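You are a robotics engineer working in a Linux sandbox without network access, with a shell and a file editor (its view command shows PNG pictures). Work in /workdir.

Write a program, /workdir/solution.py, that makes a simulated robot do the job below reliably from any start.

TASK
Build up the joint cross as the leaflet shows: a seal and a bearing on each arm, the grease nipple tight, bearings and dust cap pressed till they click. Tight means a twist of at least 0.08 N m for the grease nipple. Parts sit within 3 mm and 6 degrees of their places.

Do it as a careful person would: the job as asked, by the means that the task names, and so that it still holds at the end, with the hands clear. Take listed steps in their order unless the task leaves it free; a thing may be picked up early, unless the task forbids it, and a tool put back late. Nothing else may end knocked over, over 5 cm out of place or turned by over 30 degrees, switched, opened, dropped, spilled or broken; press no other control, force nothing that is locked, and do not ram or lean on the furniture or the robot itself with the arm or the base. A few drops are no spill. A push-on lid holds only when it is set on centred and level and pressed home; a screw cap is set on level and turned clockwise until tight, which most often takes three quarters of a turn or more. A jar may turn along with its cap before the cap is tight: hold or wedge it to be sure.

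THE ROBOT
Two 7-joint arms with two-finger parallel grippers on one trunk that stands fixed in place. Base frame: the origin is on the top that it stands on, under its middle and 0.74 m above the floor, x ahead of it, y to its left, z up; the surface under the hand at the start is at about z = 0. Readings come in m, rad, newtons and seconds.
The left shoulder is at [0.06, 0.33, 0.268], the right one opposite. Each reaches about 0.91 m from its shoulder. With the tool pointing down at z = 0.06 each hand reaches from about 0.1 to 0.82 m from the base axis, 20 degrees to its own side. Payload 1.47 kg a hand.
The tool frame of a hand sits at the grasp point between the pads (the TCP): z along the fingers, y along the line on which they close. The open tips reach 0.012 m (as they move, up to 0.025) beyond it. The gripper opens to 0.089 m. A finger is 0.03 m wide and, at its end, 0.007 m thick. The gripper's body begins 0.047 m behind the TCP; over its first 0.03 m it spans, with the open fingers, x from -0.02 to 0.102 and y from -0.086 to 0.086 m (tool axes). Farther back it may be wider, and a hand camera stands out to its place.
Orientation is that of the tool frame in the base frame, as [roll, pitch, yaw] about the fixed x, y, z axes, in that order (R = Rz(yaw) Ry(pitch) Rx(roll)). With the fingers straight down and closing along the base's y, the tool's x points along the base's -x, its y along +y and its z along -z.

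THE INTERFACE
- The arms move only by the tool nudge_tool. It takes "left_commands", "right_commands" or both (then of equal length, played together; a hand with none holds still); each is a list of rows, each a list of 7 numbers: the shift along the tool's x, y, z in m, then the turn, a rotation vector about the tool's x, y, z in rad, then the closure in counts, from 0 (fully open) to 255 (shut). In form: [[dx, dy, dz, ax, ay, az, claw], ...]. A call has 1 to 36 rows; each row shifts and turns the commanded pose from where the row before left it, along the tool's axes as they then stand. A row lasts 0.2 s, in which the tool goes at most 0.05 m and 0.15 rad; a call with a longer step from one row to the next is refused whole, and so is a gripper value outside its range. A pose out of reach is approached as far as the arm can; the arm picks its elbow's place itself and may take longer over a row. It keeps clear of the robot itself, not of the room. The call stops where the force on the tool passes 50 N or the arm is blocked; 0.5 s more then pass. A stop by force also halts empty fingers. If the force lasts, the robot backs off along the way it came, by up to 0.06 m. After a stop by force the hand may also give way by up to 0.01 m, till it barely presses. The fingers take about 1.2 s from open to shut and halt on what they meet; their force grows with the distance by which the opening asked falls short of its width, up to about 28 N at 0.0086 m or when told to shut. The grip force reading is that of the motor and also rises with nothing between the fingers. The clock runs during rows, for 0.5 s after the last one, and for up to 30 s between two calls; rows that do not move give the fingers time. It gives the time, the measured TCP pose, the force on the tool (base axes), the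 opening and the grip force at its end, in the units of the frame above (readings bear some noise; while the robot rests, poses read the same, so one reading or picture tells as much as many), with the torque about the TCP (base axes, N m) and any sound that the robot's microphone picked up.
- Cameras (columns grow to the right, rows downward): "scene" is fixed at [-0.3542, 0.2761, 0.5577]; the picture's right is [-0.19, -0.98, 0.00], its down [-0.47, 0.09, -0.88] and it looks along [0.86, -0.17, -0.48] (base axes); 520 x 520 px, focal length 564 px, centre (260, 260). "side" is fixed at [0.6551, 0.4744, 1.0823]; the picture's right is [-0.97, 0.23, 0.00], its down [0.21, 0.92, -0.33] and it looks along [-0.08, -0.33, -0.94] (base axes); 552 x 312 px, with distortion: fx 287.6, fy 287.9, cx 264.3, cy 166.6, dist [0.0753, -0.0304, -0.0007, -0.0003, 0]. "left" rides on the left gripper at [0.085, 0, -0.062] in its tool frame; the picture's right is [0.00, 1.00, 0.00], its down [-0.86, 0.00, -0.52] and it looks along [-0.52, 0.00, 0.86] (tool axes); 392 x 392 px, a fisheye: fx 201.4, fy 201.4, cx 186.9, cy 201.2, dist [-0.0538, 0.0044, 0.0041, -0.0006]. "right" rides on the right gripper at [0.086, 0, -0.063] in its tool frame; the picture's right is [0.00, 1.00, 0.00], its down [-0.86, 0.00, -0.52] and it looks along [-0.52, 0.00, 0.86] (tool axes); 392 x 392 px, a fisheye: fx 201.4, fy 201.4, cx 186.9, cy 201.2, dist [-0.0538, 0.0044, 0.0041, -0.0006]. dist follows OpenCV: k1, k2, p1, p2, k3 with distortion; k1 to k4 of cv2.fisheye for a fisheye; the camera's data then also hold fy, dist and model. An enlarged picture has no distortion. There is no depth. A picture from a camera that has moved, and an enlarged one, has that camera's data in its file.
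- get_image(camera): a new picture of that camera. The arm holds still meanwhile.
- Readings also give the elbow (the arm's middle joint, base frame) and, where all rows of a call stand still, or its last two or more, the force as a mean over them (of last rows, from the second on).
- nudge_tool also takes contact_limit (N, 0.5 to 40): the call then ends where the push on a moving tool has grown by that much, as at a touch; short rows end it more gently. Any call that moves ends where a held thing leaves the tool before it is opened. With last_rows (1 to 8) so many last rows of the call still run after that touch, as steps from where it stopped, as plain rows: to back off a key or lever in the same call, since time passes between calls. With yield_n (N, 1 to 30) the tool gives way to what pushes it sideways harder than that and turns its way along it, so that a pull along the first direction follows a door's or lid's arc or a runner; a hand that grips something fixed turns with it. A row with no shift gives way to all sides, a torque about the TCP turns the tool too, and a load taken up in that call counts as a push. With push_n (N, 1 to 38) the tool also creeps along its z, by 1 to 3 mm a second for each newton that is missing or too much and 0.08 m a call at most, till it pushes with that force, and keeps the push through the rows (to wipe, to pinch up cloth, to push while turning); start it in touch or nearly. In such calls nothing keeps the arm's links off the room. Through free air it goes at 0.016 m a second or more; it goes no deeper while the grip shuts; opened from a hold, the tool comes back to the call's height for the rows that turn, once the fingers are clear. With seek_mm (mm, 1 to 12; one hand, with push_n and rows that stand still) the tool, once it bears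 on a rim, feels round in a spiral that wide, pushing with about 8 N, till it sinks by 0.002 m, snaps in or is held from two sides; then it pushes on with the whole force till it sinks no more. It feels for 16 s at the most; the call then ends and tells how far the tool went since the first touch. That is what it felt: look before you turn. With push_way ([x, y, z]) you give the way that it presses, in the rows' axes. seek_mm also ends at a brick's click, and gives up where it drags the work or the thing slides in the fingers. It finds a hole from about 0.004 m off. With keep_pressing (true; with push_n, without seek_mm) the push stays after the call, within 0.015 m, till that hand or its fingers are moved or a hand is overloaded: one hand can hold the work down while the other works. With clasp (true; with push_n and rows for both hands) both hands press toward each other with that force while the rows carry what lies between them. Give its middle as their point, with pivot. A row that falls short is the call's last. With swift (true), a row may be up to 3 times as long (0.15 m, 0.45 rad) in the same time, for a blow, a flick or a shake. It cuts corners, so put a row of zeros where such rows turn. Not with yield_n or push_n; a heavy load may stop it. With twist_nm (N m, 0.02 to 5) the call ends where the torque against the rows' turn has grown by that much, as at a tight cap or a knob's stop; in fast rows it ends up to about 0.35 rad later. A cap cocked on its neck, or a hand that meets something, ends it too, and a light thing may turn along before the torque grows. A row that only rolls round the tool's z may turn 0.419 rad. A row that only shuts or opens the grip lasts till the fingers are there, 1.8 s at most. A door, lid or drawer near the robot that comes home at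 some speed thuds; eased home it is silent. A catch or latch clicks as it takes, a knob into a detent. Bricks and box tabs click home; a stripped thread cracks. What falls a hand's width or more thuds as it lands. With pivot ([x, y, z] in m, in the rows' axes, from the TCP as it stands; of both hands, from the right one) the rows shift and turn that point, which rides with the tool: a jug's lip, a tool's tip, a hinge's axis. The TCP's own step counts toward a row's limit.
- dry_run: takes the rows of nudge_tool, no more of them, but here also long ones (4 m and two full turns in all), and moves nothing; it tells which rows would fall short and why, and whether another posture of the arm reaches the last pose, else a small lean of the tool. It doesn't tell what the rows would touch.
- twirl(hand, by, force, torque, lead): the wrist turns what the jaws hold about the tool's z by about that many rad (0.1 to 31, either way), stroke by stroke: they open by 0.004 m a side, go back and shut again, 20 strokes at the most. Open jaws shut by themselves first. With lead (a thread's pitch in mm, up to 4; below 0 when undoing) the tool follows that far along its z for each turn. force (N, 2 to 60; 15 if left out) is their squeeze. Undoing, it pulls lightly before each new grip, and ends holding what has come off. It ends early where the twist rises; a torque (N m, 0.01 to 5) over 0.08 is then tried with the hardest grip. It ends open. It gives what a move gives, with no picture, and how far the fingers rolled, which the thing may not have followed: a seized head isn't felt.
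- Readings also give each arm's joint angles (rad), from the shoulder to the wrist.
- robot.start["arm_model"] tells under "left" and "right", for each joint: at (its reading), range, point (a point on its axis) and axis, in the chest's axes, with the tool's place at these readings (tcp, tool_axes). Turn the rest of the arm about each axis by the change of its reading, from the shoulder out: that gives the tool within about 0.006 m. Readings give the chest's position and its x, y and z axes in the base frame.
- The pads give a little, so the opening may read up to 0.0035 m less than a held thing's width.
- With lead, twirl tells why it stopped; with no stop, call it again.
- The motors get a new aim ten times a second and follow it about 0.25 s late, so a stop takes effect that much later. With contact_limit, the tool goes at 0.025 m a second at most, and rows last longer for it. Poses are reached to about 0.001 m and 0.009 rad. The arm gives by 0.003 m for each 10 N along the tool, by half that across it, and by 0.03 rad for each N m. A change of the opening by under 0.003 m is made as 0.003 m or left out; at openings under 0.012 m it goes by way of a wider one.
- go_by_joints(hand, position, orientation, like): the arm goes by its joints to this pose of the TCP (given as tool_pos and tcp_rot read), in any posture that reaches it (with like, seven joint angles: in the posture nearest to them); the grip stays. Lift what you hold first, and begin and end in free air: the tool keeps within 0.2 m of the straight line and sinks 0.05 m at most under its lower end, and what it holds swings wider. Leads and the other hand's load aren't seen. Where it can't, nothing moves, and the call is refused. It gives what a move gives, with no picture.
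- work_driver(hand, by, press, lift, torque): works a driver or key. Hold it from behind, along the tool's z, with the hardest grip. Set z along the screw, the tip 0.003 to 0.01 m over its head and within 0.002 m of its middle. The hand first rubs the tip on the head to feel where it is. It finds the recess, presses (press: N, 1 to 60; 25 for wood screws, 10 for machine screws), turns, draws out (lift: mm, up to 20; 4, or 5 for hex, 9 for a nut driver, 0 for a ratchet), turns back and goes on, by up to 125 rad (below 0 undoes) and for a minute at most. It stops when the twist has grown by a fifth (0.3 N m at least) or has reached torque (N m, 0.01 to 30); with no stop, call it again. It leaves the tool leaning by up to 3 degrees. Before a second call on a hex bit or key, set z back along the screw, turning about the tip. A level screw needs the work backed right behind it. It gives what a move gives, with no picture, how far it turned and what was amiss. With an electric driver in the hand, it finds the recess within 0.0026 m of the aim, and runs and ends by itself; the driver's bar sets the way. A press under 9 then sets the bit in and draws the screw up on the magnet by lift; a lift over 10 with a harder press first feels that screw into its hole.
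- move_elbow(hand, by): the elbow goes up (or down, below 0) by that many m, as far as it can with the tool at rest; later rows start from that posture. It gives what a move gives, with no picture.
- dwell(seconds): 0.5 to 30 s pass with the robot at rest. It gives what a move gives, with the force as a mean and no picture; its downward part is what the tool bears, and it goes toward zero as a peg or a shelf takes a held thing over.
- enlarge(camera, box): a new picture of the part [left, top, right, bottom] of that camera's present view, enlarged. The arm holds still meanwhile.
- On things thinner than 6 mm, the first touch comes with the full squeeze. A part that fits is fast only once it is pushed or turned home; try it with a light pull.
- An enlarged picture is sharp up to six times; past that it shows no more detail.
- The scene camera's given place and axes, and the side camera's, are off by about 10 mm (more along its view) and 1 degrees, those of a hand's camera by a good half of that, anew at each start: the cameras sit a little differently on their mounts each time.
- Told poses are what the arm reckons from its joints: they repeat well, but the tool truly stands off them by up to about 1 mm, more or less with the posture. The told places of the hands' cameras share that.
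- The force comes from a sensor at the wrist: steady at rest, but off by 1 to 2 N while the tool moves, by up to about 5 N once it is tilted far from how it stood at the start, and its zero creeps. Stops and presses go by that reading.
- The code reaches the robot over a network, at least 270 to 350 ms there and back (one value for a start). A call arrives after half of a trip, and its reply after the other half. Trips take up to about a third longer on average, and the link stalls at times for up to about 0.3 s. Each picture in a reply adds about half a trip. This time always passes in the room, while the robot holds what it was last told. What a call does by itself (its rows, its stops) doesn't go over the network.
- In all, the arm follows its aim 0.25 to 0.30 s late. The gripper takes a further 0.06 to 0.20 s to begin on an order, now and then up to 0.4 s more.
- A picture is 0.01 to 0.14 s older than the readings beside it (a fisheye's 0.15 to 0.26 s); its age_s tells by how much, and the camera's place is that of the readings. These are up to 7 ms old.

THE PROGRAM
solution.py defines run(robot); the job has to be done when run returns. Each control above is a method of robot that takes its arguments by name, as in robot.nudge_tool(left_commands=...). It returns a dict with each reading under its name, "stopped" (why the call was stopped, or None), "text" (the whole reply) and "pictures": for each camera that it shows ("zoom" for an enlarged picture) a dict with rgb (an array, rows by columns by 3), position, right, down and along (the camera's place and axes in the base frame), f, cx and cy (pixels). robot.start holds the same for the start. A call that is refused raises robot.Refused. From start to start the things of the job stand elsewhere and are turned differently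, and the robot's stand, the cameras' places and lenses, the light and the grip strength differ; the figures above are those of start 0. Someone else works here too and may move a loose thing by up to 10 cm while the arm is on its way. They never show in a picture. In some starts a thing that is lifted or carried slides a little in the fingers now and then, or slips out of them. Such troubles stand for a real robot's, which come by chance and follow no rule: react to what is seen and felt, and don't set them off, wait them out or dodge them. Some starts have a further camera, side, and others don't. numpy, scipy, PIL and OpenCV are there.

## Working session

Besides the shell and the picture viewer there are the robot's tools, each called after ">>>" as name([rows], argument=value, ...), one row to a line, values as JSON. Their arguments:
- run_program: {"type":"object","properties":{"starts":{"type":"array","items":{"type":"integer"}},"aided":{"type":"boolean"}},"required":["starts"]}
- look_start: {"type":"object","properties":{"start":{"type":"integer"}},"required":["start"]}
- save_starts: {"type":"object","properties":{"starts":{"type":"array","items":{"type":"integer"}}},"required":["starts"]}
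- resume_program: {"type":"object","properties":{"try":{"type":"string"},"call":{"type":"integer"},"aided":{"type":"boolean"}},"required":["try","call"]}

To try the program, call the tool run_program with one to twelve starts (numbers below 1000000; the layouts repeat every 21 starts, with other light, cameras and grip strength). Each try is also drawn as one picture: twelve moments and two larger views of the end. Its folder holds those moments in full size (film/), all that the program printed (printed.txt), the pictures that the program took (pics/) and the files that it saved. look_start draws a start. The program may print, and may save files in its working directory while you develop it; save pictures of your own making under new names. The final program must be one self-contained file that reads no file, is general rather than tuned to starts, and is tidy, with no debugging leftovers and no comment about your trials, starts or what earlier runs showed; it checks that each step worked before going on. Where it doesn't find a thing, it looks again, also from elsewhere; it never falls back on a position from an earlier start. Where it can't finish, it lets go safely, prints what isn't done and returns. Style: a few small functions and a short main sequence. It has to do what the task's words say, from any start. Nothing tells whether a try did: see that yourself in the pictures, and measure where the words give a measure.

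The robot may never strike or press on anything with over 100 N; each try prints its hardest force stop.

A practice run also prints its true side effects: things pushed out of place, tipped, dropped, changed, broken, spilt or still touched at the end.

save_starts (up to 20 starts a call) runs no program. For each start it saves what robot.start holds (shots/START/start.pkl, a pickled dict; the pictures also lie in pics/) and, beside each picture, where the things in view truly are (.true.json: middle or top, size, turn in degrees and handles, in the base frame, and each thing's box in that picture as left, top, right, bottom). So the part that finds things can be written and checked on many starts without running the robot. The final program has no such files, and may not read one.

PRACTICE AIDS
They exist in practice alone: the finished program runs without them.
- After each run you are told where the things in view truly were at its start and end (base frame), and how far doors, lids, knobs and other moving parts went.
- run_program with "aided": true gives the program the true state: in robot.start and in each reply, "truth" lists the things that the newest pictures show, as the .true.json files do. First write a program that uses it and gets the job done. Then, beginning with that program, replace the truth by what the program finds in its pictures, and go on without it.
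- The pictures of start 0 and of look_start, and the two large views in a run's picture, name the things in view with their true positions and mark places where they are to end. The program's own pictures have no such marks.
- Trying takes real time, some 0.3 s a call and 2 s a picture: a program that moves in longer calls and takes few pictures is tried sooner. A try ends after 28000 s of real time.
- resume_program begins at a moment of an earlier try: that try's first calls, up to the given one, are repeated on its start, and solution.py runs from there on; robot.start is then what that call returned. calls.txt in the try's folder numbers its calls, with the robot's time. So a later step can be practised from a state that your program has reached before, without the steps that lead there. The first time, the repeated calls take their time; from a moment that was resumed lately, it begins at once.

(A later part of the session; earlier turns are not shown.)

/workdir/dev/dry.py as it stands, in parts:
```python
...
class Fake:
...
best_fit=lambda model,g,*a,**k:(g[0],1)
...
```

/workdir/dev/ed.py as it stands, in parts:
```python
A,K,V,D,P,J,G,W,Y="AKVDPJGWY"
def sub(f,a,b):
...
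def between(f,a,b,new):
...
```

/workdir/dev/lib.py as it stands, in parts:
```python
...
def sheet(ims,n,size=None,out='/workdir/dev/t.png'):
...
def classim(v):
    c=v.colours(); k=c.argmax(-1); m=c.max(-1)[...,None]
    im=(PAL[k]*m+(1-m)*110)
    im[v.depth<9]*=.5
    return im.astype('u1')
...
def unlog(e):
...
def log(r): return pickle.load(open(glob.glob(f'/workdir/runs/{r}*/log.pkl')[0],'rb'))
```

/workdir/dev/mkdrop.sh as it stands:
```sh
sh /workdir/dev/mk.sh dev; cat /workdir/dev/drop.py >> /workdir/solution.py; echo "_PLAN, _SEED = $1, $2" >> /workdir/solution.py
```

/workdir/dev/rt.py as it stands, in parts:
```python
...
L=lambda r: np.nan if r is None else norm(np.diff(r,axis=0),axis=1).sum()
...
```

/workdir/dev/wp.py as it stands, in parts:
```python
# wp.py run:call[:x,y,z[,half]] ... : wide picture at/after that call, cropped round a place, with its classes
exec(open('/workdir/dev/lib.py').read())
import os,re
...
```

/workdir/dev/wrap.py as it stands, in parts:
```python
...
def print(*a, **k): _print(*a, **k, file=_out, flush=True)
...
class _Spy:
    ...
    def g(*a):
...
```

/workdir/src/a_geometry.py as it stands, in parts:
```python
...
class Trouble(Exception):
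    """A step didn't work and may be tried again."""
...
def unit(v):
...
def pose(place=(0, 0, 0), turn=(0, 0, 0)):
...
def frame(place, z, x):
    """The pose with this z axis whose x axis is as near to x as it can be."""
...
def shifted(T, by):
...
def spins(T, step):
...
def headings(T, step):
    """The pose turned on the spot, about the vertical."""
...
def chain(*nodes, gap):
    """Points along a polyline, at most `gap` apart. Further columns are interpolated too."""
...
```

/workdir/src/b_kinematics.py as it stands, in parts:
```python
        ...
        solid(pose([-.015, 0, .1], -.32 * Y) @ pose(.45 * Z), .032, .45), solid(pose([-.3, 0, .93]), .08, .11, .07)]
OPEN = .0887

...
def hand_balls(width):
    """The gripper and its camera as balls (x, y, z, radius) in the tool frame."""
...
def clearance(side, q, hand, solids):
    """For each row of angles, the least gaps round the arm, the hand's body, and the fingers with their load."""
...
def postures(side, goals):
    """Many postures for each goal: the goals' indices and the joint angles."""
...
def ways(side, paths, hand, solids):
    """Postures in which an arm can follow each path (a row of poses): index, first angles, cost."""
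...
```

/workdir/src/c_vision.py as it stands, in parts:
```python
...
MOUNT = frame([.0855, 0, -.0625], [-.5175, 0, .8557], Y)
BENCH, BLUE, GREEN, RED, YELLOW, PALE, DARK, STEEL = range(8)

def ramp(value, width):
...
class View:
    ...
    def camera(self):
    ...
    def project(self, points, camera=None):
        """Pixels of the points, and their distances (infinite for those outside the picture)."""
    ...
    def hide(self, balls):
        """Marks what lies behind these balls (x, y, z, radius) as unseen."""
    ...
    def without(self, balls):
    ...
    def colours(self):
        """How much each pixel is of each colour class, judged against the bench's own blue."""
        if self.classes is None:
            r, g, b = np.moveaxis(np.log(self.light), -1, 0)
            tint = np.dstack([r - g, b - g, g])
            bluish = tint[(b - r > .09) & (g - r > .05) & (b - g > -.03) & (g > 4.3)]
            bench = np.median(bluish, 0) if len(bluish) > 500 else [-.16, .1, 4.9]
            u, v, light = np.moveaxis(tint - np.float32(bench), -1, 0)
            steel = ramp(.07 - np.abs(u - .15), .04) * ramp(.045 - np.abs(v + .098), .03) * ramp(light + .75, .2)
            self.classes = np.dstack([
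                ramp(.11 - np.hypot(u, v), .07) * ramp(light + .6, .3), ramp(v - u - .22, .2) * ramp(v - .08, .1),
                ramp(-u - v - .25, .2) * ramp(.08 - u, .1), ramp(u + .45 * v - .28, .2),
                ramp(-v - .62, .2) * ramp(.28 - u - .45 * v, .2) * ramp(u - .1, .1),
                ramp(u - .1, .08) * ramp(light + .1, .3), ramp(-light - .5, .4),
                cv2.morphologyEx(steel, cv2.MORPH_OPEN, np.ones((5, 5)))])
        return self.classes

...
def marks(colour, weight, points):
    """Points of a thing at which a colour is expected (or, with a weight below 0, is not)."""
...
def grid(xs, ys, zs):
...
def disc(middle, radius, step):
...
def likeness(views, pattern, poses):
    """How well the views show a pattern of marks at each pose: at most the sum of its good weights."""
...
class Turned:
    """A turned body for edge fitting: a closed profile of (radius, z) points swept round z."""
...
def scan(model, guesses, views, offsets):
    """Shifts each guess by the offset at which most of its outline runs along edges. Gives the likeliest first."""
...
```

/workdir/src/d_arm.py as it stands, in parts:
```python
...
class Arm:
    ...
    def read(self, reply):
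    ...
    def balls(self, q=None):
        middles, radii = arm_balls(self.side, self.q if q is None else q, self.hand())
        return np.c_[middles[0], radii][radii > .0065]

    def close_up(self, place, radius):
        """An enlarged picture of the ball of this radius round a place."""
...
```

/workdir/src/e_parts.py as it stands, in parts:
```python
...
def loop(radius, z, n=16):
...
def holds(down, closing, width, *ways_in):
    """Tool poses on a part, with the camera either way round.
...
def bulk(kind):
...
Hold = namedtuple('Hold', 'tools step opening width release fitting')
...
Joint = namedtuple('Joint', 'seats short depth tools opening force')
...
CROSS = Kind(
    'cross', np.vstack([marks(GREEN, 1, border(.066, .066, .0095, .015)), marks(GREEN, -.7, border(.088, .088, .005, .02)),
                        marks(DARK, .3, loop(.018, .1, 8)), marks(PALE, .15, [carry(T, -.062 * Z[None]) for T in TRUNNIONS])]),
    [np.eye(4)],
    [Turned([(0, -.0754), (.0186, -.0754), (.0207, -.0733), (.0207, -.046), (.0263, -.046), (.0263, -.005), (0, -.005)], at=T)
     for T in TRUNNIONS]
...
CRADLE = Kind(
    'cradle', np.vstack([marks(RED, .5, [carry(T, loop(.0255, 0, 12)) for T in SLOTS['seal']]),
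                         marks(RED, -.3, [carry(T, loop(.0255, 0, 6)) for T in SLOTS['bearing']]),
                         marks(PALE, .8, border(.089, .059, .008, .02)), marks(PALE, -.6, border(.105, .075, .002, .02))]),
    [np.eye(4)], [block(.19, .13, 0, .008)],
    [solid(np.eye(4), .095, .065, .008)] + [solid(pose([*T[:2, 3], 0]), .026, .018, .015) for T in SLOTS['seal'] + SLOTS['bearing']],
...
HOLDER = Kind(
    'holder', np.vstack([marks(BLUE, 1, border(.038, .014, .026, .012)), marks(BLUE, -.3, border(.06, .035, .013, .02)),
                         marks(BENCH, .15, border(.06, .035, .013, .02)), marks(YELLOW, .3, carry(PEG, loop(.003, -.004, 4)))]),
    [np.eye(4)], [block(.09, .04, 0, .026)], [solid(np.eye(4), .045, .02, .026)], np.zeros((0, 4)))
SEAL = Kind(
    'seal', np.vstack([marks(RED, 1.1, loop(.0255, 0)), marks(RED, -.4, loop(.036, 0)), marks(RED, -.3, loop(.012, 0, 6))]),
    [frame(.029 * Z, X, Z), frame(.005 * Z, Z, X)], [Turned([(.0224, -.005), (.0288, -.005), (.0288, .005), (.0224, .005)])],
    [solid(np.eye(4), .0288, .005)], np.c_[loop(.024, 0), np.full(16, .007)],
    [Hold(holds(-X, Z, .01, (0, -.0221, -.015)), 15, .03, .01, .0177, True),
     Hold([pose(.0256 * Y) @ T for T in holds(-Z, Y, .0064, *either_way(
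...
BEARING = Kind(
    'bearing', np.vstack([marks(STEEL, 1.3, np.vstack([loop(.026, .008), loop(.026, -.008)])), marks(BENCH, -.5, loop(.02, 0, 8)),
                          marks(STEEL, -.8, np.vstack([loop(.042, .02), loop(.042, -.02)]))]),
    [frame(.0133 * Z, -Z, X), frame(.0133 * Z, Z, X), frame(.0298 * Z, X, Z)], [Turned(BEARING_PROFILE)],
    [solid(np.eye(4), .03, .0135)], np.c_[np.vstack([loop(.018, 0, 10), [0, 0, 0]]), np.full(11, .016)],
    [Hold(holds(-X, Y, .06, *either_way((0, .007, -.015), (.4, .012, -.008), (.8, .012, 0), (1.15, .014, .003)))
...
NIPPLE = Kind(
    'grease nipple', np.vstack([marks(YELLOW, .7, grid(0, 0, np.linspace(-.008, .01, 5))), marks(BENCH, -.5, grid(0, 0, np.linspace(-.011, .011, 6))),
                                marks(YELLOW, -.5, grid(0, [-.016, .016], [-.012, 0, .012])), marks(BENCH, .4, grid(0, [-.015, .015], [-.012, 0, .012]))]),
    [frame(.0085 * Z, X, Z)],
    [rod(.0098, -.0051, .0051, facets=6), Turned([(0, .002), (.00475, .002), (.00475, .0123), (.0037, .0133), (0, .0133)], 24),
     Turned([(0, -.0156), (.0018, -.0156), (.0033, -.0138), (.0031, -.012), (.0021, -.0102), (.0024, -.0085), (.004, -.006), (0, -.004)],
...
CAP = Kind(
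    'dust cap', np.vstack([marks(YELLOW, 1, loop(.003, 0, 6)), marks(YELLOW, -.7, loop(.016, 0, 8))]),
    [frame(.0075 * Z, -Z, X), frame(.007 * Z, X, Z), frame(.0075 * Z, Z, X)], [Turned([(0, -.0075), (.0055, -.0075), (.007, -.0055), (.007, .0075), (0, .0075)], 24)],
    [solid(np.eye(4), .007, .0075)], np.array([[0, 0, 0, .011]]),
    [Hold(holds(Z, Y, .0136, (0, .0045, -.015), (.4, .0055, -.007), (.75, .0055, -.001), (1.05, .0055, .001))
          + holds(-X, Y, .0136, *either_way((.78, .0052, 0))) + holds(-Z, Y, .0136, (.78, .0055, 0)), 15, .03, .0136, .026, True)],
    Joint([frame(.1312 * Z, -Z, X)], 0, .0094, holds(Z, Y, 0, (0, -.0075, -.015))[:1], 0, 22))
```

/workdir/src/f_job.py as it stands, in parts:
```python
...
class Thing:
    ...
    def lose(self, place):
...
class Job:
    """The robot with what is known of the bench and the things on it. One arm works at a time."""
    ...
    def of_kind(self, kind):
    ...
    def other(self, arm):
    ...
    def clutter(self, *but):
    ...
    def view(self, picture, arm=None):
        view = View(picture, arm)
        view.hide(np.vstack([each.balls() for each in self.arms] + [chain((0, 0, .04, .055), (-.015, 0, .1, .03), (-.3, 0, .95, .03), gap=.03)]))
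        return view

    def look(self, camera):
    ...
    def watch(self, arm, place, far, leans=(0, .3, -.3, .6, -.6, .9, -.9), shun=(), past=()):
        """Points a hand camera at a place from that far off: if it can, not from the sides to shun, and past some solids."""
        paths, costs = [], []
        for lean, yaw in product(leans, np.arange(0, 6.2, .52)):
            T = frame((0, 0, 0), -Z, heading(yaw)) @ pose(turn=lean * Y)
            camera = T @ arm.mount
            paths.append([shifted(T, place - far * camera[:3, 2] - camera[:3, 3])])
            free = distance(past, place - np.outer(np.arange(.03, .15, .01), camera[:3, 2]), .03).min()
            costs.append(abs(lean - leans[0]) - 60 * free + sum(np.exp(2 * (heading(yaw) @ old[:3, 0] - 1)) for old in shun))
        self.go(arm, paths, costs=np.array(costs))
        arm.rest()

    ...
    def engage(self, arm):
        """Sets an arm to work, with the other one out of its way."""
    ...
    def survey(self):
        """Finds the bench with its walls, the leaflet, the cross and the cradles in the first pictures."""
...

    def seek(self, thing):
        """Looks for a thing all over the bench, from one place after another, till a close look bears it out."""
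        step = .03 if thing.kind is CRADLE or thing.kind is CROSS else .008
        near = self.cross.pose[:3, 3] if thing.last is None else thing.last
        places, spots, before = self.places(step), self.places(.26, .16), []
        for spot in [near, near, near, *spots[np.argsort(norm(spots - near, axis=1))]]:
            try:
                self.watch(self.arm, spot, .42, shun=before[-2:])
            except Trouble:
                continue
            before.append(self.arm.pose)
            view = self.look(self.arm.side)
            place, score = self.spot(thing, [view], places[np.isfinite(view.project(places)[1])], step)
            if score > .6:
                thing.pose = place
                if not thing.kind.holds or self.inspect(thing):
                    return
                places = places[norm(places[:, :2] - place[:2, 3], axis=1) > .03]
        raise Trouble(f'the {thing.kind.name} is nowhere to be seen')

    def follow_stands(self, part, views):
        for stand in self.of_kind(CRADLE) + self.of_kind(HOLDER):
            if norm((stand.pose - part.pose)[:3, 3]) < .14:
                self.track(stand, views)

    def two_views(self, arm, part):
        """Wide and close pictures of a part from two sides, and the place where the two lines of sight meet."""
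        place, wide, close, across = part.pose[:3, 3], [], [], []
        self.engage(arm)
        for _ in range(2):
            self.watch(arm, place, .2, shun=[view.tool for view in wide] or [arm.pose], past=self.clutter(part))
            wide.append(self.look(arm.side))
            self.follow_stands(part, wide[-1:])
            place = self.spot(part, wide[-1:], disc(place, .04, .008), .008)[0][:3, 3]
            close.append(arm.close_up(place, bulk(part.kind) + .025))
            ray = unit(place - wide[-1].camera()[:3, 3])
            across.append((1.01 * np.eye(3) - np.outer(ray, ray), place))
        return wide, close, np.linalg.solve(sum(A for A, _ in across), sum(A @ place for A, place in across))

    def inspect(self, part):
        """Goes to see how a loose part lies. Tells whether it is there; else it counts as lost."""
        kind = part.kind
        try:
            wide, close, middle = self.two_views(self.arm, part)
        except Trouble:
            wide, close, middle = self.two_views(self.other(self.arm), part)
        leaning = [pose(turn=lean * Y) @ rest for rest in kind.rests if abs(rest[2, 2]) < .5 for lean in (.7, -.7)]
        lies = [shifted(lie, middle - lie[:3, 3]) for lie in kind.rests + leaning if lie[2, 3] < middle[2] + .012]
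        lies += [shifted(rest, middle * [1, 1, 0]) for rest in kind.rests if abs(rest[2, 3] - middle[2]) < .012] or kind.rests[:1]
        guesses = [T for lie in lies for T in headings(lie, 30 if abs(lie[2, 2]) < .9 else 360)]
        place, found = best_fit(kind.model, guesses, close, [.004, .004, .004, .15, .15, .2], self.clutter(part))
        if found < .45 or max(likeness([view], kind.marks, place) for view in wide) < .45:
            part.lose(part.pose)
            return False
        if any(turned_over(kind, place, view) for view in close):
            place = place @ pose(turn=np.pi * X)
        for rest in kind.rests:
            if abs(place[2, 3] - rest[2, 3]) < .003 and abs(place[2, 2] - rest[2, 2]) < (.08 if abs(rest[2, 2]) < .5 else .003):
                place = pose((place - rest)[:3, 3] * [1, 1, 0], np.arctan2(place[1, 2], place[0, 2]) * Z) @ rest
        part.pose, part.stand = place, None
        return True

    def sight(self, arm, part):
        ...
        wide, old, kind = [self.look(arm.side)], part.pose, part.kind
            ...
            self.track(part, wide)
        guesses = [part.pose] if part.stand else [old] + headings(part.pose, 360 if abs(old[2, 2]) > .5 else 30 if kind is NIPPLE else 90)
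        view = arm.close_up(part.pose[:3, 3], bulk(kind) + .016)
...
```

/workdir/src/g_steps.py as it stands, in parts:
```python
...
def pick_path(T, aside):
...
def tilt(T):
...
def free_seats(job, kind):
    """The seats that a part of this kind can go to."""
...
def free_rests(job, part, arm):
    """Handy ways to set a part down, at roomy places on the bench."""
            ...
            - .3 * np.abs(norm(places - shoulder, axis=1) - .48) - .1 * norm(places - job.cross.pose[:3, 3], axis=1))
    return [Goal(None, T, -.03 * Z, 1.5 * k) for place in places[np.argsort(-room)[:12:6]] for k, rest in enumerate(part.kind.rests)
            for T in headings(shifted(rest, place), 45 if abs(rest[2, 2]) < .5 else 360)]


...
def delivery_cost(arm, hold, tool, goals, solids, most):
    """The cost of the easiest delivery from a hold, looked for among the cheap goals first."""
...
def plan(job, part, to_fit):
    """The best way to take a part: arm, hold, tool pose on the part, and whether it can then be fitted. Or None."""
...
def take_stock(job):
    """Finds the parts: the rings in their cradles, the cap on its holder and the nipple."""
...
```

```bash
cd /workdir && export OMP_NUM_THREADS=1 && cat > dev/raw.py <<'EOF'
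# raw.py run:idx ... : the views of logged fits without overlay, cropped round the fit
exec(open('/workdir/dev/lib.py').read())
ims=[]
for a in sys.argv[2:]:
    r,i=a.split(':'); e=log(r)[int(i)]
    for v in unlog(e)[:2]:
        px,far=v.project(e['R'][:3,3]); h=v.data['f']*float(sys.argv[1])/far; M=np.array([[100/h,0,100-px[0]*100/h],[0,100/h,100-px[1]*100/h]])
        im=cv2.warpAffine(v.data['rgb'][:,:,::-1].copy(),M,(200,200),flags=cv2.INTER_CUBIC); cv2.putText(im,a[-8:],(2,12),0,.4,(0,255,255),1); ims.append(im)
sheet(ims,min(6,len(ims)))
EOF
python dev/raw.py .016 023_start52:74 022_start48:113 022_start44:88 022_start46:46 022_start48:127 022_start46:37;  awk '/==== dust cap/{f=1} f' runs/023_start52/log.txt | grep -v "spot holder\|track holder\|spot dust" | sed -n '4,24p' | sed 's/  */ /g; s/0\./\./g' | cut -c1-150
```

```text
 #74 inspect dust cap found .98 at [ .8861 -.0383 .0336] moved [-4. 1. 1.5] turn [ .001 -.004 -.047] truth-fit [-.1 .3 .4]
 #79 inspect dust cap found .00 at [ .8851 -.0406 .0075] moved [. . .] turn [. . .] truth-fit [ .9 2.6 26.5]
 #84 inspect dust cap found .98 at [ .8862 -.0382 .033 ] moved [-4. 1. 1.] turn [-.002 -.007 .003] truth-fit [-.2 .2 1. ]
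 #89 inspect dust cap found .00 at [ .8862 -.0382 .0075] moved [. . .] turn [. . .] truth-fit [-.2 .2 26.5]
 #94 inspect dust cap found .98 at [ .8863 -.0382 .0332] moved [-4.1 -.2 1.1] turn [-.001 -.005 -.048] truth-fit [-.3 .2 .8]
 #99 inspect dust cap found .00 at [ .8863 -.0382 .0075] moved [. . .] turn [. . .] truth-fit [-.3 .2 26.5]
the dust cap could not be taken up
[545 t1035] recover !!!!
 call 547 nudge_tool p [ .8232 -.0726 .1394] F [.3, -.2, -.8] w .03
[547 t1041] mount ==== dust cap
 #104 inspect dust cap found .89 at [ .8865 -.038 .0323] moved [-2.2 -.6 8.8] turn [ .043 .002 -.005] truth-fit [-.5 -. 1.7]
 #109 inspect dust cap found .00 at [ .8865 -.038 .0075] moved [. . .] turn [. . .] truth-fit [-.5 -. 26.5]
 #114 inspect dust cap found 1.00 at [ .8863 -.0381 .0312] moved [-3.3 .6 -.8] turn [-3.138 -.024 -.001] truth-fit [-.3 .1 2.8]
 #117 sight dust cap found 1.00 at [ .8864 -.0382 .0312] moved [ .1 -. . ] turn [ . -. -.011] truth-fit [-.4 .2 2.8]
[585 t1094] take right dust cap hold 0 tilt 44 aside .00
 call 587 nudge_tool p [ .8797 -.04 .0543] F [.4, -.3, -1.0] w .03
[590 t1107] set_down w .0141
 #118 measure_held dust cap found 1.00 at [ .5275 -.2971 .0378] moved [-.2 -. -.2] turn [ . -.003 . ] truth-fit [-.5 .1 2.2]
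 #119 sight dust cap found 1.00 at [ .5276 -.2979 .0075] moved [ .7 -.3 . ] turn [. . .002] truth-fit [-.6 .9 .5]
[609 t1142] take right dust cap hold 0 tilt 44 aside .00
 call 613 nudge_tool p [ .5325 -.3029 .0303] F [.6, .2, 1.6] w .03
```

View /workdir/dev/t.png

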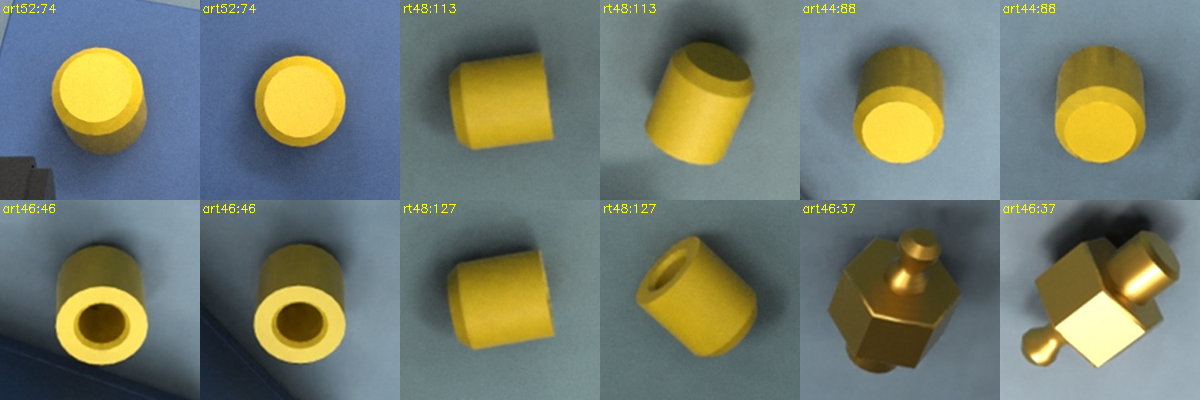

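```bash
cd /workdir && export OMP_NUM_THREADS=1 && python - <<'EOF'
exec(open('/workdir/dev/ed.py').read())
sub(P,"[Turned([(0, -.0075), (.0055, -.0075), (.007, -.0055), (.007, .0075), (0, .0075)], 24)],","\n    [Turned([(0, -.0075), (.0055, -.0075), (.007, -.0055), (.007, .0075), (.0044, .0075), (.0036, .0067), (0, .0067)], 24)],")
sub(P,"frame(.0075 * Z, Z, X)], \n","frame(.0075 * Z, Z, X)],\n")
EOF
python dev/h7.py "dust cap" | tail -7; python dev/dbg3.py 10 023_start52 74; python dev/dry.py 10
```

```text
022_start44 94 st cap old 0.45 35.3 new 0.57 41.0 rank 3 zz -0.07 z 0.067 t 1.5 1.7
022_start44 99 st cap old 0.58 32.8 new 0.50 35.8 rank 3 zz -0.60 z 0.067 t 1.5 1.7
022_start44 107 st cap old 0.38 36.1 new 0.43 50.1 rank 3 zz -0.54 z 0.067 t 1.4 1.6
022_start46 46 st cap old 0.90 2.9 new 0.86 2.7 rank 1 zz 1.00 z 0.008 t 1.5 1.7
023_start52 69 st cap old 0.26 23.2 new 1.00 1.8 rank 0 zz -1.00 z 0.034 t 1.3 1.4
{'dust cap': [9, np.int64(5), np.int64(6)]}
z [ 0.004   0.0007 -1.    ] aside [0. 0. 0.]
right 0 0 n 24 free 24 best g [0.004  0.004  0.0033 0.004  0.004 ] ways 0  
right 0 2 n 24 free 24 best g [0.004  0.004  0.0034 0.004  0.004 ] ways 0  
right 0 4 n 24 free 24 best g [0.004  0.004  0.0037 0.004  0.004 ] ways 0  
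right 0 6 n 24 free 20 best g [0.004  0.004  0.0035 0.004  0.004 ] ways 5 1.82 rest 0.94
right 0 8 n 24 free 0 best g [ 0.004   0.004  -0.0039 -0.0005  0.004 ] ways 0  
10 t13 calls 442 low 0.018 Rg1/0>0 Rs0/0>0 Rs0/0>0 Rs0/0>14 Ls0/0>15 Lb0/0>0 Lb0/0>15 Lb0/27>27 Lb0/37>27 Rg0/5>84 twirl36 Rd0/60>60
```

```bash
cd /workdir && export OMP_NUM_THREADS=1 && cat > dev/dbg5.py <<'EOF'
__name__='x'
exec(open('/workdir/dev/dry.py').read())
S=10; L=log('023_start52'); F=Fake(S); job=Job(F); job.survey(); take_stock(job)
print(job.cross.pose[:3,3],L[0]['R'][:3,3], job.bench[:2,3])
job.cross.pose=L[0]['R']; job.of_kind(HOLDER)[0].pose=L[73]['R']
for kind in (SEAL,BEARING,NIPPLE):
    for k,p in enumerate(job.of_kind(kind)): p.pose=job.cross.pose@kind.joint.seats[k]; p.seat=k
part=job.of_kind(CAP)[0]; part.pose=L[74]['R']; hold=CAP.holds[0]
for arm in job.arms:
  solids=job.solids(arm,part,parked=True)
  for wi in [(.58,.0055,-.004),(.75,.0055,-.001),(.9,.0055,0),(1.05,.0055,.001),(1.2,.0055,.002)]:
    out=[]
    for tool in holds(Z,Y,.0136,wi):
        Ts=[part.pose@T@tool for T in spins(np.eye(4),15)]; P=np.array([pick_path(T,0*Z) for T in Ts]); hand=hand_balls(.03)
        i,q=postures(arm.side,P[:,2]); g=clearance(arm.side,q,hand,solids) if len(q) else np.zeros((1,3))
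        c=ways(arm.side,P,hand,solids)[2]
        out.append('ik %d g %s ways %d fit %.1f rest %.1f'%(len(q),g[g[:,0].argmax()].round(3),len(c),delivery_cost(arm,hold,tool,free_seats(job,CAP),solids,99),delivery_cost(arm,hold,tool,free_rests(job,part,arm),solids,99)))
    print(arm.side,wi[0],' | '.join(out))
print(plan(job,part,True))
EOF
python dev/dbg5.py | cut -c1-200 | head -12
```

```text
[ 0.672  -0.0522  0.    ] [ 0.6801 -0.0448  0.0003] [0.385  0.0251]
right 0.58 ik 0 g [0. 0. 0.] ways 0 fit 0.5 rest 0.5 | ik 0 g [0. 0. 0.] ways 0 fit 0.5 rest 0.8
right 0.75 ik 0 g [0. 0. 0.] ways 0 fit 0.6 rest 0.7 | ik 0 g [0. 0. 0.] ways 0 fit 0.6 rest inf
right 0.9 ik 20 g [0.026 0.019 0.004] ways 5 fit 0.7 rest 0.8 | ik 18 g [ 0.026 -0.001  0.004] ways 0 fit 0.7 rest inf
right 1.05 ik 22 g [0.011 0.008 0.003] ways 0 fit 0.8 rest 0.9 | ik 20 g [ 0.011 -0.018  0.003] ways 0 fit 0.8 rest inf
right 1.2 ik 28 g [-0.012  0.005  0.003] ways 0 fit 1.0 rest 1.7 | ik 26 g [-0.012 -0.034  0.003] ways 0 fit 1.0 rest inf
left 0.58 ik 0 g [0. 0. 0.] ways 0 fit 0.5 rest 0.6 | ik 0 g [0. 0. 0.] ways 0 fit 0.5 rest 0.9
left 0.75 ik 0 g [0. 0. 0.] ways 0 fit 0.6 rest 0.7 | ik 0 g [0. 0. 0.] ways 0 fit 0.6 rest inf
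left 0.9 ik 0 g [0. 0. 0.] ways 0 fit 0.7 rest 0.8 | ik 0 g [0. 0. 0.] ways 0 fit 0.7 rest inf
left 1.05 ik 0 g [0. 0. 0.] ways 0 fit 0.9 rest 1.0 | ik 0 g [0. 0. 0.] ways 0 fit 0.9 rest inf
left 1.2 ik 0 g [0. 0. 0.] ways 0 fit 1.0 rest 1.9 | ik 0 g [0. 0. 0.] ways 0 fit 1.0 rest inf
None
```

```bash
cd /workdir && export OMP_NUM_THREADS=1 && grep "spot grease\|nowhere\|inspect\|====.*nipple" runs/023_start47/log.txt | sed -n '13,48p' | sed 's/ x \[.*//; s/grease nipple//; s/  */ /g; s/0\./\./g; s/spot //; s/ \.00[89]\]/]/' | tr '\n' '|' | cut -c1-1500; ls runs/023_start47/pics | grep -v zoom | grep png | tr '\n' ' ' | sed 's/.png//g' | cut -c1-400
```

```text
 .37 [.838 .289]| .25 [.809 .272]| .21 [1.212 .068]| .39 [.988 .164]|the is nowhere to be seen| .81 [.089 .041]| .20 [.121 .065]| 1.07 [.09 .039]| #10 inspect found .30 at [.1074 .0433 .0335] moved [-1.2 -1.8 -.7] turn [ .758 .371 -2.959] truth-fit [-18.4 -4.3 -24.5]| .26 [ .307 -.026]| .26 [.307 .118]| .36 [-.018 -.328]| .31 [.533 .268]| .26 [.436 .171]| .30 [.679 .133]| .30 [.916 .228]| .26 [.808 .28]| .29 [.963 .215]| .38 [.951 .223]| .22 [.888 .077]| .37 [.981 .075]|the is nowhere to be seen| .64 [.091 .038]| .20 [.115 .062]| 1.07 [.091 .037]| #15 inspect found .31 at [.1047 .04 .0224] moved [-1.2 -3.4 -8.8] turn [-.251 -.51 .476] truth-fit [-15.7 -1. -13.4]| .37 [-.017 .325]| .30 [.525 .28]| .26 [.302 .104]| .37 [-.018 .326]| .36 [.544 .273]| .34 [.155 .051]| .30 [.547 .259]| .31 [.486 .279]| .39 [.965 .163]| .25 [.95 .193]|
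000_left 000_right 000_scene 000_side 009_left 032_left 036_left 042_left 050_left 055_left 059_left 063_left 067_left 072_left 077_left 082_left 087_left 091_left 095_left 098_left 103_left 113_left 118_left 125_left 130_left 133_left 137_left 140_left 144_left 147_left 152_left 155_left 159_left 162_left 167_left 172_left 181_left 186_left 192_left 199_left 203_left 207_left 211_left 215_left 22
```

```bash
cd /workdir && export OMP_NUM_THREADS=1 && python - <<'EOF'
exec(open('/workdir/dev/ed.py').read())
between(J,"    def seek(self, thing):","    def follow_stands",'''    def seek(self, thing):
        """Looks for a thing all over the bench, from one place after another, till a close look bears it out."""
        step = .03 if thing.kind is CRADLE or thing.kind is CROSS else .008
        near = self.cross.pose[:3, 3] if thing.last is None else thing.last
        places, spots, before, decoys = self.places(step), self.places(.26, .16), [], np.zeros((0, 4))
        for k, spot in enumerate([near, near, near, *spots[np.argsort(norm(spots - near, axis=1))]]):
            try:
                self.watch(self.arm, spot, .42, shun=before[-2:])
            except Trouble:
                continue
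            before.append(self.arm.pose)
            view = self.look(self.arm.side)
            shown = places[np.isfinite(view.project(places)[1]) & (norm(places - spot, axis=1) < (.2 if k < 2 and thing.last is not None else .8))]
            for _ in range(2):
                place, score = self.spot(thing, [view.without(decoys)], shown, step)
                if score < .6:
                    break
                thing.pose = place
                if not thing.kind.holds or self.inspect(thing):
                    return
                decoys = np.vstack([decoys, np.r_[place[:3, 3], bulk(thing.kind)]])
        thing.last = near
        raise Trouble(f'the {thing.kind.name} is nowhere to be seen')

''')
between(J,"    def two_views(self, arm, part):","        if any(turned_over",'''    def two_views(self, arm, part):
        """Close pictures of a part from two sides that show it, and the place where the lines of sight meet."""
        place, tried, close, lines = part.pose[:3, 3], [], [], []
        self.engage(arm)
        while len(close) < 2 and len(tried) - len(close) < 3:
            self.watch(arm, place, .2, shun=tried or [arm.pose], past=self.clutter(part))
            tried.append(arm.pose)
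            wide = self.look(arm.side)
            self.follow_stands(part, [wide])
            seen, score = self.spot(part, [wide], disc(place, .04, .008), .008)
            if score > .45:
                place, ray = seen[:3, 3], unit((seen - wide.camera())[:3, 3])
                close.append(arm.close_up(place, bulk(part.kind) + .025))
                lines.append((wide, 1.01 * np.eye(3) - np.outer(ray, ray), place))
        if lines:
            place = np.linalg.solve(sum(across for _, across, _ in lines), sum(across @ point for _, across, point in lines))
        return [wide for wide, _, _ in lines], close, place

    def inspect(self, part):
        """Goes to see how a loose part lies. Tells whether it is there; else it counts as lost."""
        kind, place, found = part.kind, part.pose, 0
        try:
            wide, close, middle = self.two_views(self.arm, part)
        except Trouble:
            wide, close, middle = self.two_views(self.other(self.arm), part)
        if close:
            leaning = [pose(turn=lean * Y) @ rest for rest in kind.rests if abs(rest[2, 2]) < .5 for lean in (.7, -.7)]
            lies = [T for lie in kind.rests + leaning
                    for T in headings(shifted(lie, (middle - lie[:3, 3]) * [1, 1, 0]), 15 if abs(lie[2, 2]) < .9 else 360)]
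            span = np.linspace(-.018, .018, 13)
            guesses = scan(kind.model, lies, close, grid(span, span, np.linspace(0, .03, 11)))[:10]
            place, found = best_fit(kind.model, guesses, close, [.003, .003, .003, .15, .15, .2], self.clutter(part))
        if found < .45 or max(likeness([view], kind.marks, place) for view in wide) < .4:
            part.lose(part.pose)
            return False
''')
between(J,"        guesses = [part.pose] if part.stand else",None,'''        view, guesses = arm.close_up(part.pose[:3, 3], bulk(kind) + .022), [part.pose]
        if not part.stand:
            guesses += [old] + scan(kind.model, headings(part.pose, 360 if abs(old[2, 2]) > .5 else 10), [view], disc(0, .016, .002))[:4]
        place, found = best_fit(kind.model, guesses, [view], [.003, .003, 0, 0, 0, .04 if part.stand else .2], self.clutter(part))
        part.pose = frame(place[:3, 3], place[:3, 2], old[:3, 0])
        if found < (.42 if likeness(wide, kind.marks, place) > .3 else .65):
            part.lose(old)
''')
sub(J,"for lean, yaw in product(leans, np.arange(0, 6.2, .52)):","for lean, yaw in product(leans, np.arange(0, 6.2, .52) + self.random.uniform(0, .52)):")
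sub(J,"""        view.hide(np.vstack([each.balls() for each in self.arms] + [chain((0, 0, .04, .055), (-.015, 0, .1, .03), (-.3, 0, .95, .03), gap=.03)]))
""","""        view.hide(np.vstack([each.balls() for each in self.arms] + [TRUNK_BALLS]))
""")
sub(K,"OPEN = .0887","""TRUNK_BALLS = np.vstack([chain((0, 0, .04, .055), (-.015, 0, .1, .03), (-.3, 0, .95, .03), gap=.03), (.06, .33, .02, .085), (.06, -.33, .02, .085)])
OPEN = .0887""")
sub(D,"        return np.c_[middles[0], radii][radii > .0065]","        return np.c_[middles[0], radii]")
sub(V,"BENCH, BLUE, GREEN, RED, YELLOW, PALE, DARK, STEEL = range(8)","BENCH, NOT_BENCH, BLUE, GREEN, RED, YELLOW, PALE, DARK = range(8)")
between(V,"            steel = ramp(","        return self.classes",'''            plain = ramp(.11 - np.hypot(u, v), .07) * ramp(light + .6, .3)
            self.classes = np.dstack([
                plain, 1 - plain, ramp(v - u - .22, .2) * ramp(v - .08, .1), ramp(-u - v - .25, .2) * ramp(.08 - u, .1),
                ramp(u + .45 * v - .28, .2), ramp(-v - .62, .2) * ramp(.28 - u - .45 * v, .2) * ramp(u - .1, .1),
                ramp(u - .1, .08) * ramp(light + .1, .3), ramp(-light - .5, .4)])
''')
between(P,"    'bearing', np.vstack([marks(STEEL","    [frame(.0133 * Z, -Z, X)",'''    'bearing', np.vstack([marks(NOT_BENCH, 1.3, np.vstack([loop(.025, .009), loop(.025, -.009), loop(.012, 0, 8)])),
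                          marks(NOT_BENCH, -1.1, np.vstack([loop(.042, .024), loop(.042, -.024)]))]
                         + [marks(colour, -.8, loop(.02, 0, 8)) for colour in (BLUE, GREEN, RED)]),
''')
between(P,"    [Hold(holds(Z, Y, .0136,","    Joint([frame(.1312",'''    [Hold(holds(Z, Y, .0136, (0, .0045, -.015), *[(lean, .0055, aside) for lean, aside in (
        (.4, -.007), (.6, -.003), (.72, -.001), (.82, 0), (.92, 0), (1.03, .001), (1.15, .002))])
        + holds(-X, Y, .0136, (.1, .0052, -.026), (.78, .0052, -.006), (.78, .0052, 0), (-.78, .0052, 0))
        + holds(-Z, Y, .0136, (.4, .0058, -.0225), (.4, .0055, -.007)), 15, .03, .0136, .026, True)],
''')
EOF
sed -i 's/^PAL=.*/PAL=np.array([(200,170,120),(0,120,200),(255,0,0),(0,200,0),(0,0,255),(0,255,255),(255,255,255),(70,0,70)],"f4")/; s/c=v.colours(); k=/c=v.colours()*[1,.6,1,1,1,1,1,1]; k=/' dev/lib.py
cat > dev/dbg6.py <<'EOF'
# which cap tools can be picked from each rest, and what can then be done
__name__='x'
exec(open('/workdir/dev/dry.py').read())
S=int(sys.argv[1]); F=Fake(S); job=Job(F); job.survey(); take_stock(job)
for kind in (SEAL,BEARING,NIPPLE):
    for k,p in enumerate(job.of_kind(kind)): p.pose=job.cross.pose@kind.joint.seats[k]; p.seat=k
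part=job.of_kind(CAP)[0]; hold=CAP.holds[0]; arm=job.arm; G=free_rests(job,part,arm); solids=job.solids(arm,part,parked=True)
for r,rest in enumerate(CAP.rests):
    part.pose=shifted(rest,G[0].pose[:3,3]*[1,1,0]); out=[]
    for ti,tool in enumerate(hold.tools):
        Ts=[part.pose@T@tool for T in spins(np.eye(4),15) if tilt(part.pose@T@tool)<1.25]
        if not Ts or (r==0 and ti<16): continue
        c=ways(arm.side,[pick_path(T,0*Z) for T in Ts],hand_balls(.03),solids)[2]
        if len(c): out.append('%d: pick %.1f fit %.1f rests %s'%(ti,c.min(),delivery_cost(arm,hold,tool,free_seats(job,CAP),solids,99),[round(float(delivery_cost(arm,hold,tool,[g for g in G if g.cost==1.5*k],solids,99)),1) for k in range(3)]))
    print('rest',r,' | '.join(out))
EOF
python dev/dbg6.py 10; python dev/dbg6.py 0
```

```text
rest 0 
rest 1 16: pick 0.3 fit 1.5 rests [inf, 1.9, inf] | 17: pick 0.6 fit 1.2 rests [inf, 1.9, inf] | 18: pick 0.4 fit 0.6 rests [inf, 2.2, inf] | 20: pick 0.4 fit 0.6 rests [inf, 2.2, inf]
rest 2 24: pick 0.2 fit inf rests [inf, inf, 3.5] | 25: pick 0.2 fit inf rests [inf, 3.0, 3.5] | 26: pick 0.1 fit inf rests [inf, inf, 3.5] | 27: pick 0.1 fit inf rests [inf, inf, 3.4]
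rest 0 
rest 1 16: pick 0.3 fit 1.5 rests [inf, 1.9, inf] | 17: pick 0.3 fit 1.1 rests [inf, 1.9, inf] | 18: pick 0.5 fit 0.6 rests [inf, 2.2, inf] | 20: pick 0.5 fit 0.6 rests [inf, 2.2, inf]
rest 2 24: pick 0.2 fit inf rests [inf, inf, 3.5] | 25: pick 0.2 fit inf rests [inf, 3.0, 3.5] | 26: pick 0.1 fit inf rests [inf, inf, 3.5] | 27: pick 0.1 fit inf rests [inf, inf, 3.5]
```

```bash
cd /workdir && export OMP_NUM_THREADS=1 && python - <<'EOF'
exec(open('/workdir/dev/ed.py').read())
sub(G,"-.03 * Z, 1.5 * k) for place","-.03 * Z, 1.5 * k ** 2) for place")
EOF
(python dev/dry.py 17 10 | cut -c1-250) & python dev/dry.py 3 9 | cut -c1-250; wait; sh dev/mkdrop.sh "[(NIPPLE,2),(CAP,3),(BEARING,2)]" 2
```

```text
17 t15 calls 407 low 0.043 Ls0/0>0 Ls0/0>0 Ls0/15>0 Ls0/30>0 Lb0/0>0 Lb0/0>0 Lb0/15>0 Lb1/40>0 Lb0/0>15 Lg0/5>84 twirl36 Ld0/22>22
10 t14 calls 438 low 0.016 Rg1/0>0 Rs0/0>0 Rs0/0>0 Rs0/0>15 Ls0/0>15 Lb0/0>0 Lb0/0>15 Lb0/27>27 Lb0/37>37 Rg0/5>84 twirl36 Rd0/46>46
the right arm finds no way
3 t32 calls 452 low 0.037 Lg2/22>22 Ls0/14>0 Ls0/0>0 Ls0/0>0 Ls0/0>14 Lb0/0>0 Lb0/0>0 Lb0/0>14 Lb0/47>52 Lg0/5>84 twirl36 Ld0/22>22
9 t17 calls 421 low 0.043 Lg2/5>5 Ls0/0>0 Ls0/0>0 Ls0/15>0 Ls0/45>0 Lb0/0>0 Lb0/0>0 Lb0/30>14 Lb1/59>0 Lb0/0>0 Lg0/5>84 twirl36 Ld0/22>22
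```

>>> run_program(starts=[44,46,48,54], aided=true)

```text
start 44: the program ran to its end; ended at 1360 s after 740 calls; force stops 0; side effects: none; picture: runs/024_start44/film.png
truly, at the start (base frame, m): red seal middle [0.524, 0.118, 0.037], turned -159.0 degrees; red seal middle [0.431, 0.082, 0.037], turned -159.0 degrees; red seal middle [0.831, 0.034, 0.037], turned 162.0 degrees; red seal middle [0.736, 0.065, 0.037], turned 162.0 degrees; needle bearing middle [0.551, 0.048, 0.038], turned -159.0 degrees; needle bearing middle [0.458, 0.012, 0.038], turned -159.0 degrees; needle bearing middle [0.808, -0.037, 0.038], turned 162.0 degrees; needle bearing middle [0.713, -0.006, 0.038], turned 162.0 degrees; grease nipple middle [0.159, 0.067, 0.009], turned -41.0 degrees; yellow dust cap middle [0.058, 0.129, 0.034], turned -91.0 degrees; leaflet middle [0.651, -0.318, 0.133], turned -161.0 degrees; bearing cradle middle [0.492, 0.063, 0.008], turned -159.0 degrees
truly, at the end (base frame, m): red seal middle [0.523, 0.12, 0.037], turned -159.0 degrees; red seal middle [0.43, 0.083, 0.037], turned -159.0 degrees; red seal middle [0.831, 0.034, 0.037], turned 162.0 degrees; red seal middle [0.736, 0.065, 0.037], turned 162.0 degrees; needle bearing middle [0.55, 0.05, 0.038], turned -159.0 degrees; needle bearing middle [0.419, 0.286, 0.014], turned 118.0 degrees; needle bearing middle [0.808, -0.037, 0.038], turned 162.0 degrees; needle bearing middle [0.713, -0.006, 0.038], turned 162.0 degrees; grease nipple middle [0.23, -0.197, 0.009], turned -134.0 degrees; yellow dust cap middle [0.265, 0.095, 0.02], turned -71.0 degrees; bearing cradle middle [0.491, 0.064, 0.008], turned -158.0 degrees; nipple holder middle [0.082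, 0.128, 0.017], turned 179.0 degrees; bearing cradle middle [0.771, 0.012, 0.008], turned 162.0 degrees

start 46: the program ran to its end; ended at 290 s after 156 calls; force stops 0; side effects: none; picture: runs/024_start46/film.png
truly, at the start (base frame, m): red seal middle [0.367, -0.155, 0.037], turned 3.0 degrees; red seal middle [0.467, -0.15, 0.037], turned 3.0 degrees; red seal middle [0.105, -0.168, 0.037], turned 5.0 degrees; red seal middle [0.205, -0.159, 0.037], turned 5.0 degrees; needle bearing middle [0.363, -0.081, 0.038], turned 3.0 degrees; needle bearing middle [0.463, -0.075, 0.038], turned 3.0 degrees; needle bearing middle [0.099, -0.093, 0.038], turned 5.0 degrees; needle bearing middle [0.199, -0.085, 0.038], turned 5.0 degrees; grease nipple middle [0.781, -0.025, 0.009], turned -119.0 degrees; yellow dust cap middle [0.799, -0.192, 0.034], turned 127.0 degrees; bearing cradle middle [0.415, -0.113, 0.008], turned 3.0 degrees; bearing cradle middle [0.152, -0.124, 0.008], turned 5.0 degrees; leaflet middle [0.585, 0.206, 0.133], turned 12.0 degrees
truly, at the end (base frame, m): red seal middle [0.367, -0.155, 0.037], turned 3.0 degrees; red seal middle [0.467, -0.15, 0.037], turned 3.0 degrees; red seal middle [0.105, -0.168, 0.037], turned 5.0 degrees; red seal middle [0.205, -0.159, 0.037], turned 5.0 degrees; needle bearing middle [0.363, -0.081, 0.038], turned 3.0 degrees; needle bearing middle [0.463, -0.075, 0.038], turned 3.0 degrees; needle bearing middle [0.099, -0.093, 0.038], turned 5.0 degrees; needle bearing middle [0.199, -0.085, 0.038], turned 5.0 degrees; grease nipple middle [0.551, -0.23, 0.009], turned -94.0 degrees; yellow dust cap middle [0.799, -0.192, 0.034], turned 127.0 degrees; nipple holder middle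 [0.78, -0.206, 0.017], turned 37.0 degrees; bearing cradle middle [0.415, -0.113, 0.008], turned 3.0 degrees

start 48: the program ran to its end; ended at 3577 s after 1574 calls; force stops 2, the hardest at 69 N; side effects: cross nipple on the floor; picture: runs/024_start48/film.png
truly, at the start (base frame, m): red seal middle [0.169, -0.115, 0.037], turned -45.0 degrees; red seal middle [0.24, -0.185, 0.037], turned -45.0 degrees; red seal middle [0.07, 0.155, 0.037], turned -61.0 degrees; red seal middle [0.118, 0.068, 0.037], turned -61.0 degrees; needle bearing middle [0.221, -0.061, 0.038], turned -45.0 degrees; needle bearing middle [0.292, -0.131, 0.038], turned -45.0 degrees; needle bearing middle [0.135, 0.192, 0.038], turned -61.0 degrees; needle bearing middle [0.184, 0.104, 0.038], turned -61.0 degrees; grease nipple middle [0.572, -0.343, 0.009], turned -141.0 degrees; yellow dust cap middle [0.558, -0.484, 0.034], turned 32.0 degrees; leaflet middle [0.502, -0.023, 0.133], turned -49.0 degrees; bearing cradle middle [0.232, -0.121, 0.008], turned -45.0 degrees; bearing cradle middle [0.129, 0.131, 0.008], turned -61.0 degrees
truly, at the end (base frame, m): red seal middle [0.168, -0.114, 0.037], turned -45.0 degrees; red seal middle [0.24, -0.185, 0.037], turned -45.0 degrees; red seal middle [0.07, 0.155, 0.037], turned -61.0 degrees; red seal middle [0.118, 0.068, 0.037], turned -61.0 degrees; needle bearing middle [0.221, -0.061, 0.038], turned -45.0 degrees; needle bearing middle [0.49, -0.116, 0.014], turned -79.0 degrees; needle bearing middle [0.135, 0.192, 0.038], turned -61.0 degrees; needle bearing middle [0.184, 0.104, 0.038], turned -61.0 degrees; grease nipple middle [0.138, -1.025, -0.731], turned 107.0 degrees; yellow dust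 cap middle [0.789, -0.362, 0.007], turned -143.0 degrees; bearing cradle middle [0.232, -0.121, 0.008], turned -45.0 degrees; leaflet middle [0.55, 0.004, 0.133], turned -46.0 degrees; nipple holder middle [0.545, -0.463, 0.017], turned -58.0 degrees; bearing cradle middle [0.129, 0.131, 0.008], turned -61.0 degrees

start 54: the program ran to its end; ended at 1536 s after 816 calls; force stops 0; side effects: none; picture: runs/024_start54/film.png
truly, at the start (base frame, m): red seal middle [0.114, -0.067, 0.037], turned -76.0 degrees; red seal middle [0.139, -0.163, 0.037], turned -76.0 degrees; red seal middle [0.117, 0.216, 0.037], turned -100.0 degrees; red seal middle [0.1, 0.118, 0.037], turned -100.0 degrees; needle bearing middle [0.187, -0.048, 0.038], turned -76.0 degrees; needle bearing middle [0.212, -0.145, 0.038], turned -76.0 degrees; needle bearing middle [0.191, 0.204, 0.038], turned -100.0 degrees; needle bearing middle [0.174, 0.105, 0.038], turned -100.0 degrees; grease nipple middle [0.262, -0.527, 0.009], turned 70.0 degrees; yellow dust cap middle [0.329, -0.582, 0.034], turned -1.0 degrees; nipple holder middle [0.329, -0.558, 0.017], turned -91.0 degrees; bearing cradle middle [0.166, -0.105, 0.008], turned -76.0 degrees; leaflet middle [0.606, -0.184, 0.133], turned -90.0 degrees
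truly, at the end (base frame, m): red seal middle [0.114, -0.067, 0.037], turned -76.0 degrees; red seal middle [0.139, -0.163, 0.037], turned -76.0 degrees; red seal middle [0.117, 0.216, 0.037], turned -100.0 degrees; red seal middle [0.1, 0.118, 0.037], turned -100.0 degrees; needle bearing middle [0.187, -0.048, 0.038], turned -76.0 degrees; needle bearing middle [0.484, -0.504, 0.014], turned -152.0 degrees; needle bearing middle [0.191, 0.204, 0.038], turned -100.0 degrees; needle bearing middle [0.174, 0.105, 0.038], turned -100.0 degrees; grease nipple middle [0.125, -0.386, 0.009], turned 58.0 degrees; yellow dust cap middle [0.338, -0.285, 0.007], turned 9.0 degrees; nipple holder middle [0.329, -0.558, 0.017], turned -91.0 degrees; leaflet middle [0.606, -0.184, 0.133], turned -90.0 degrees
```

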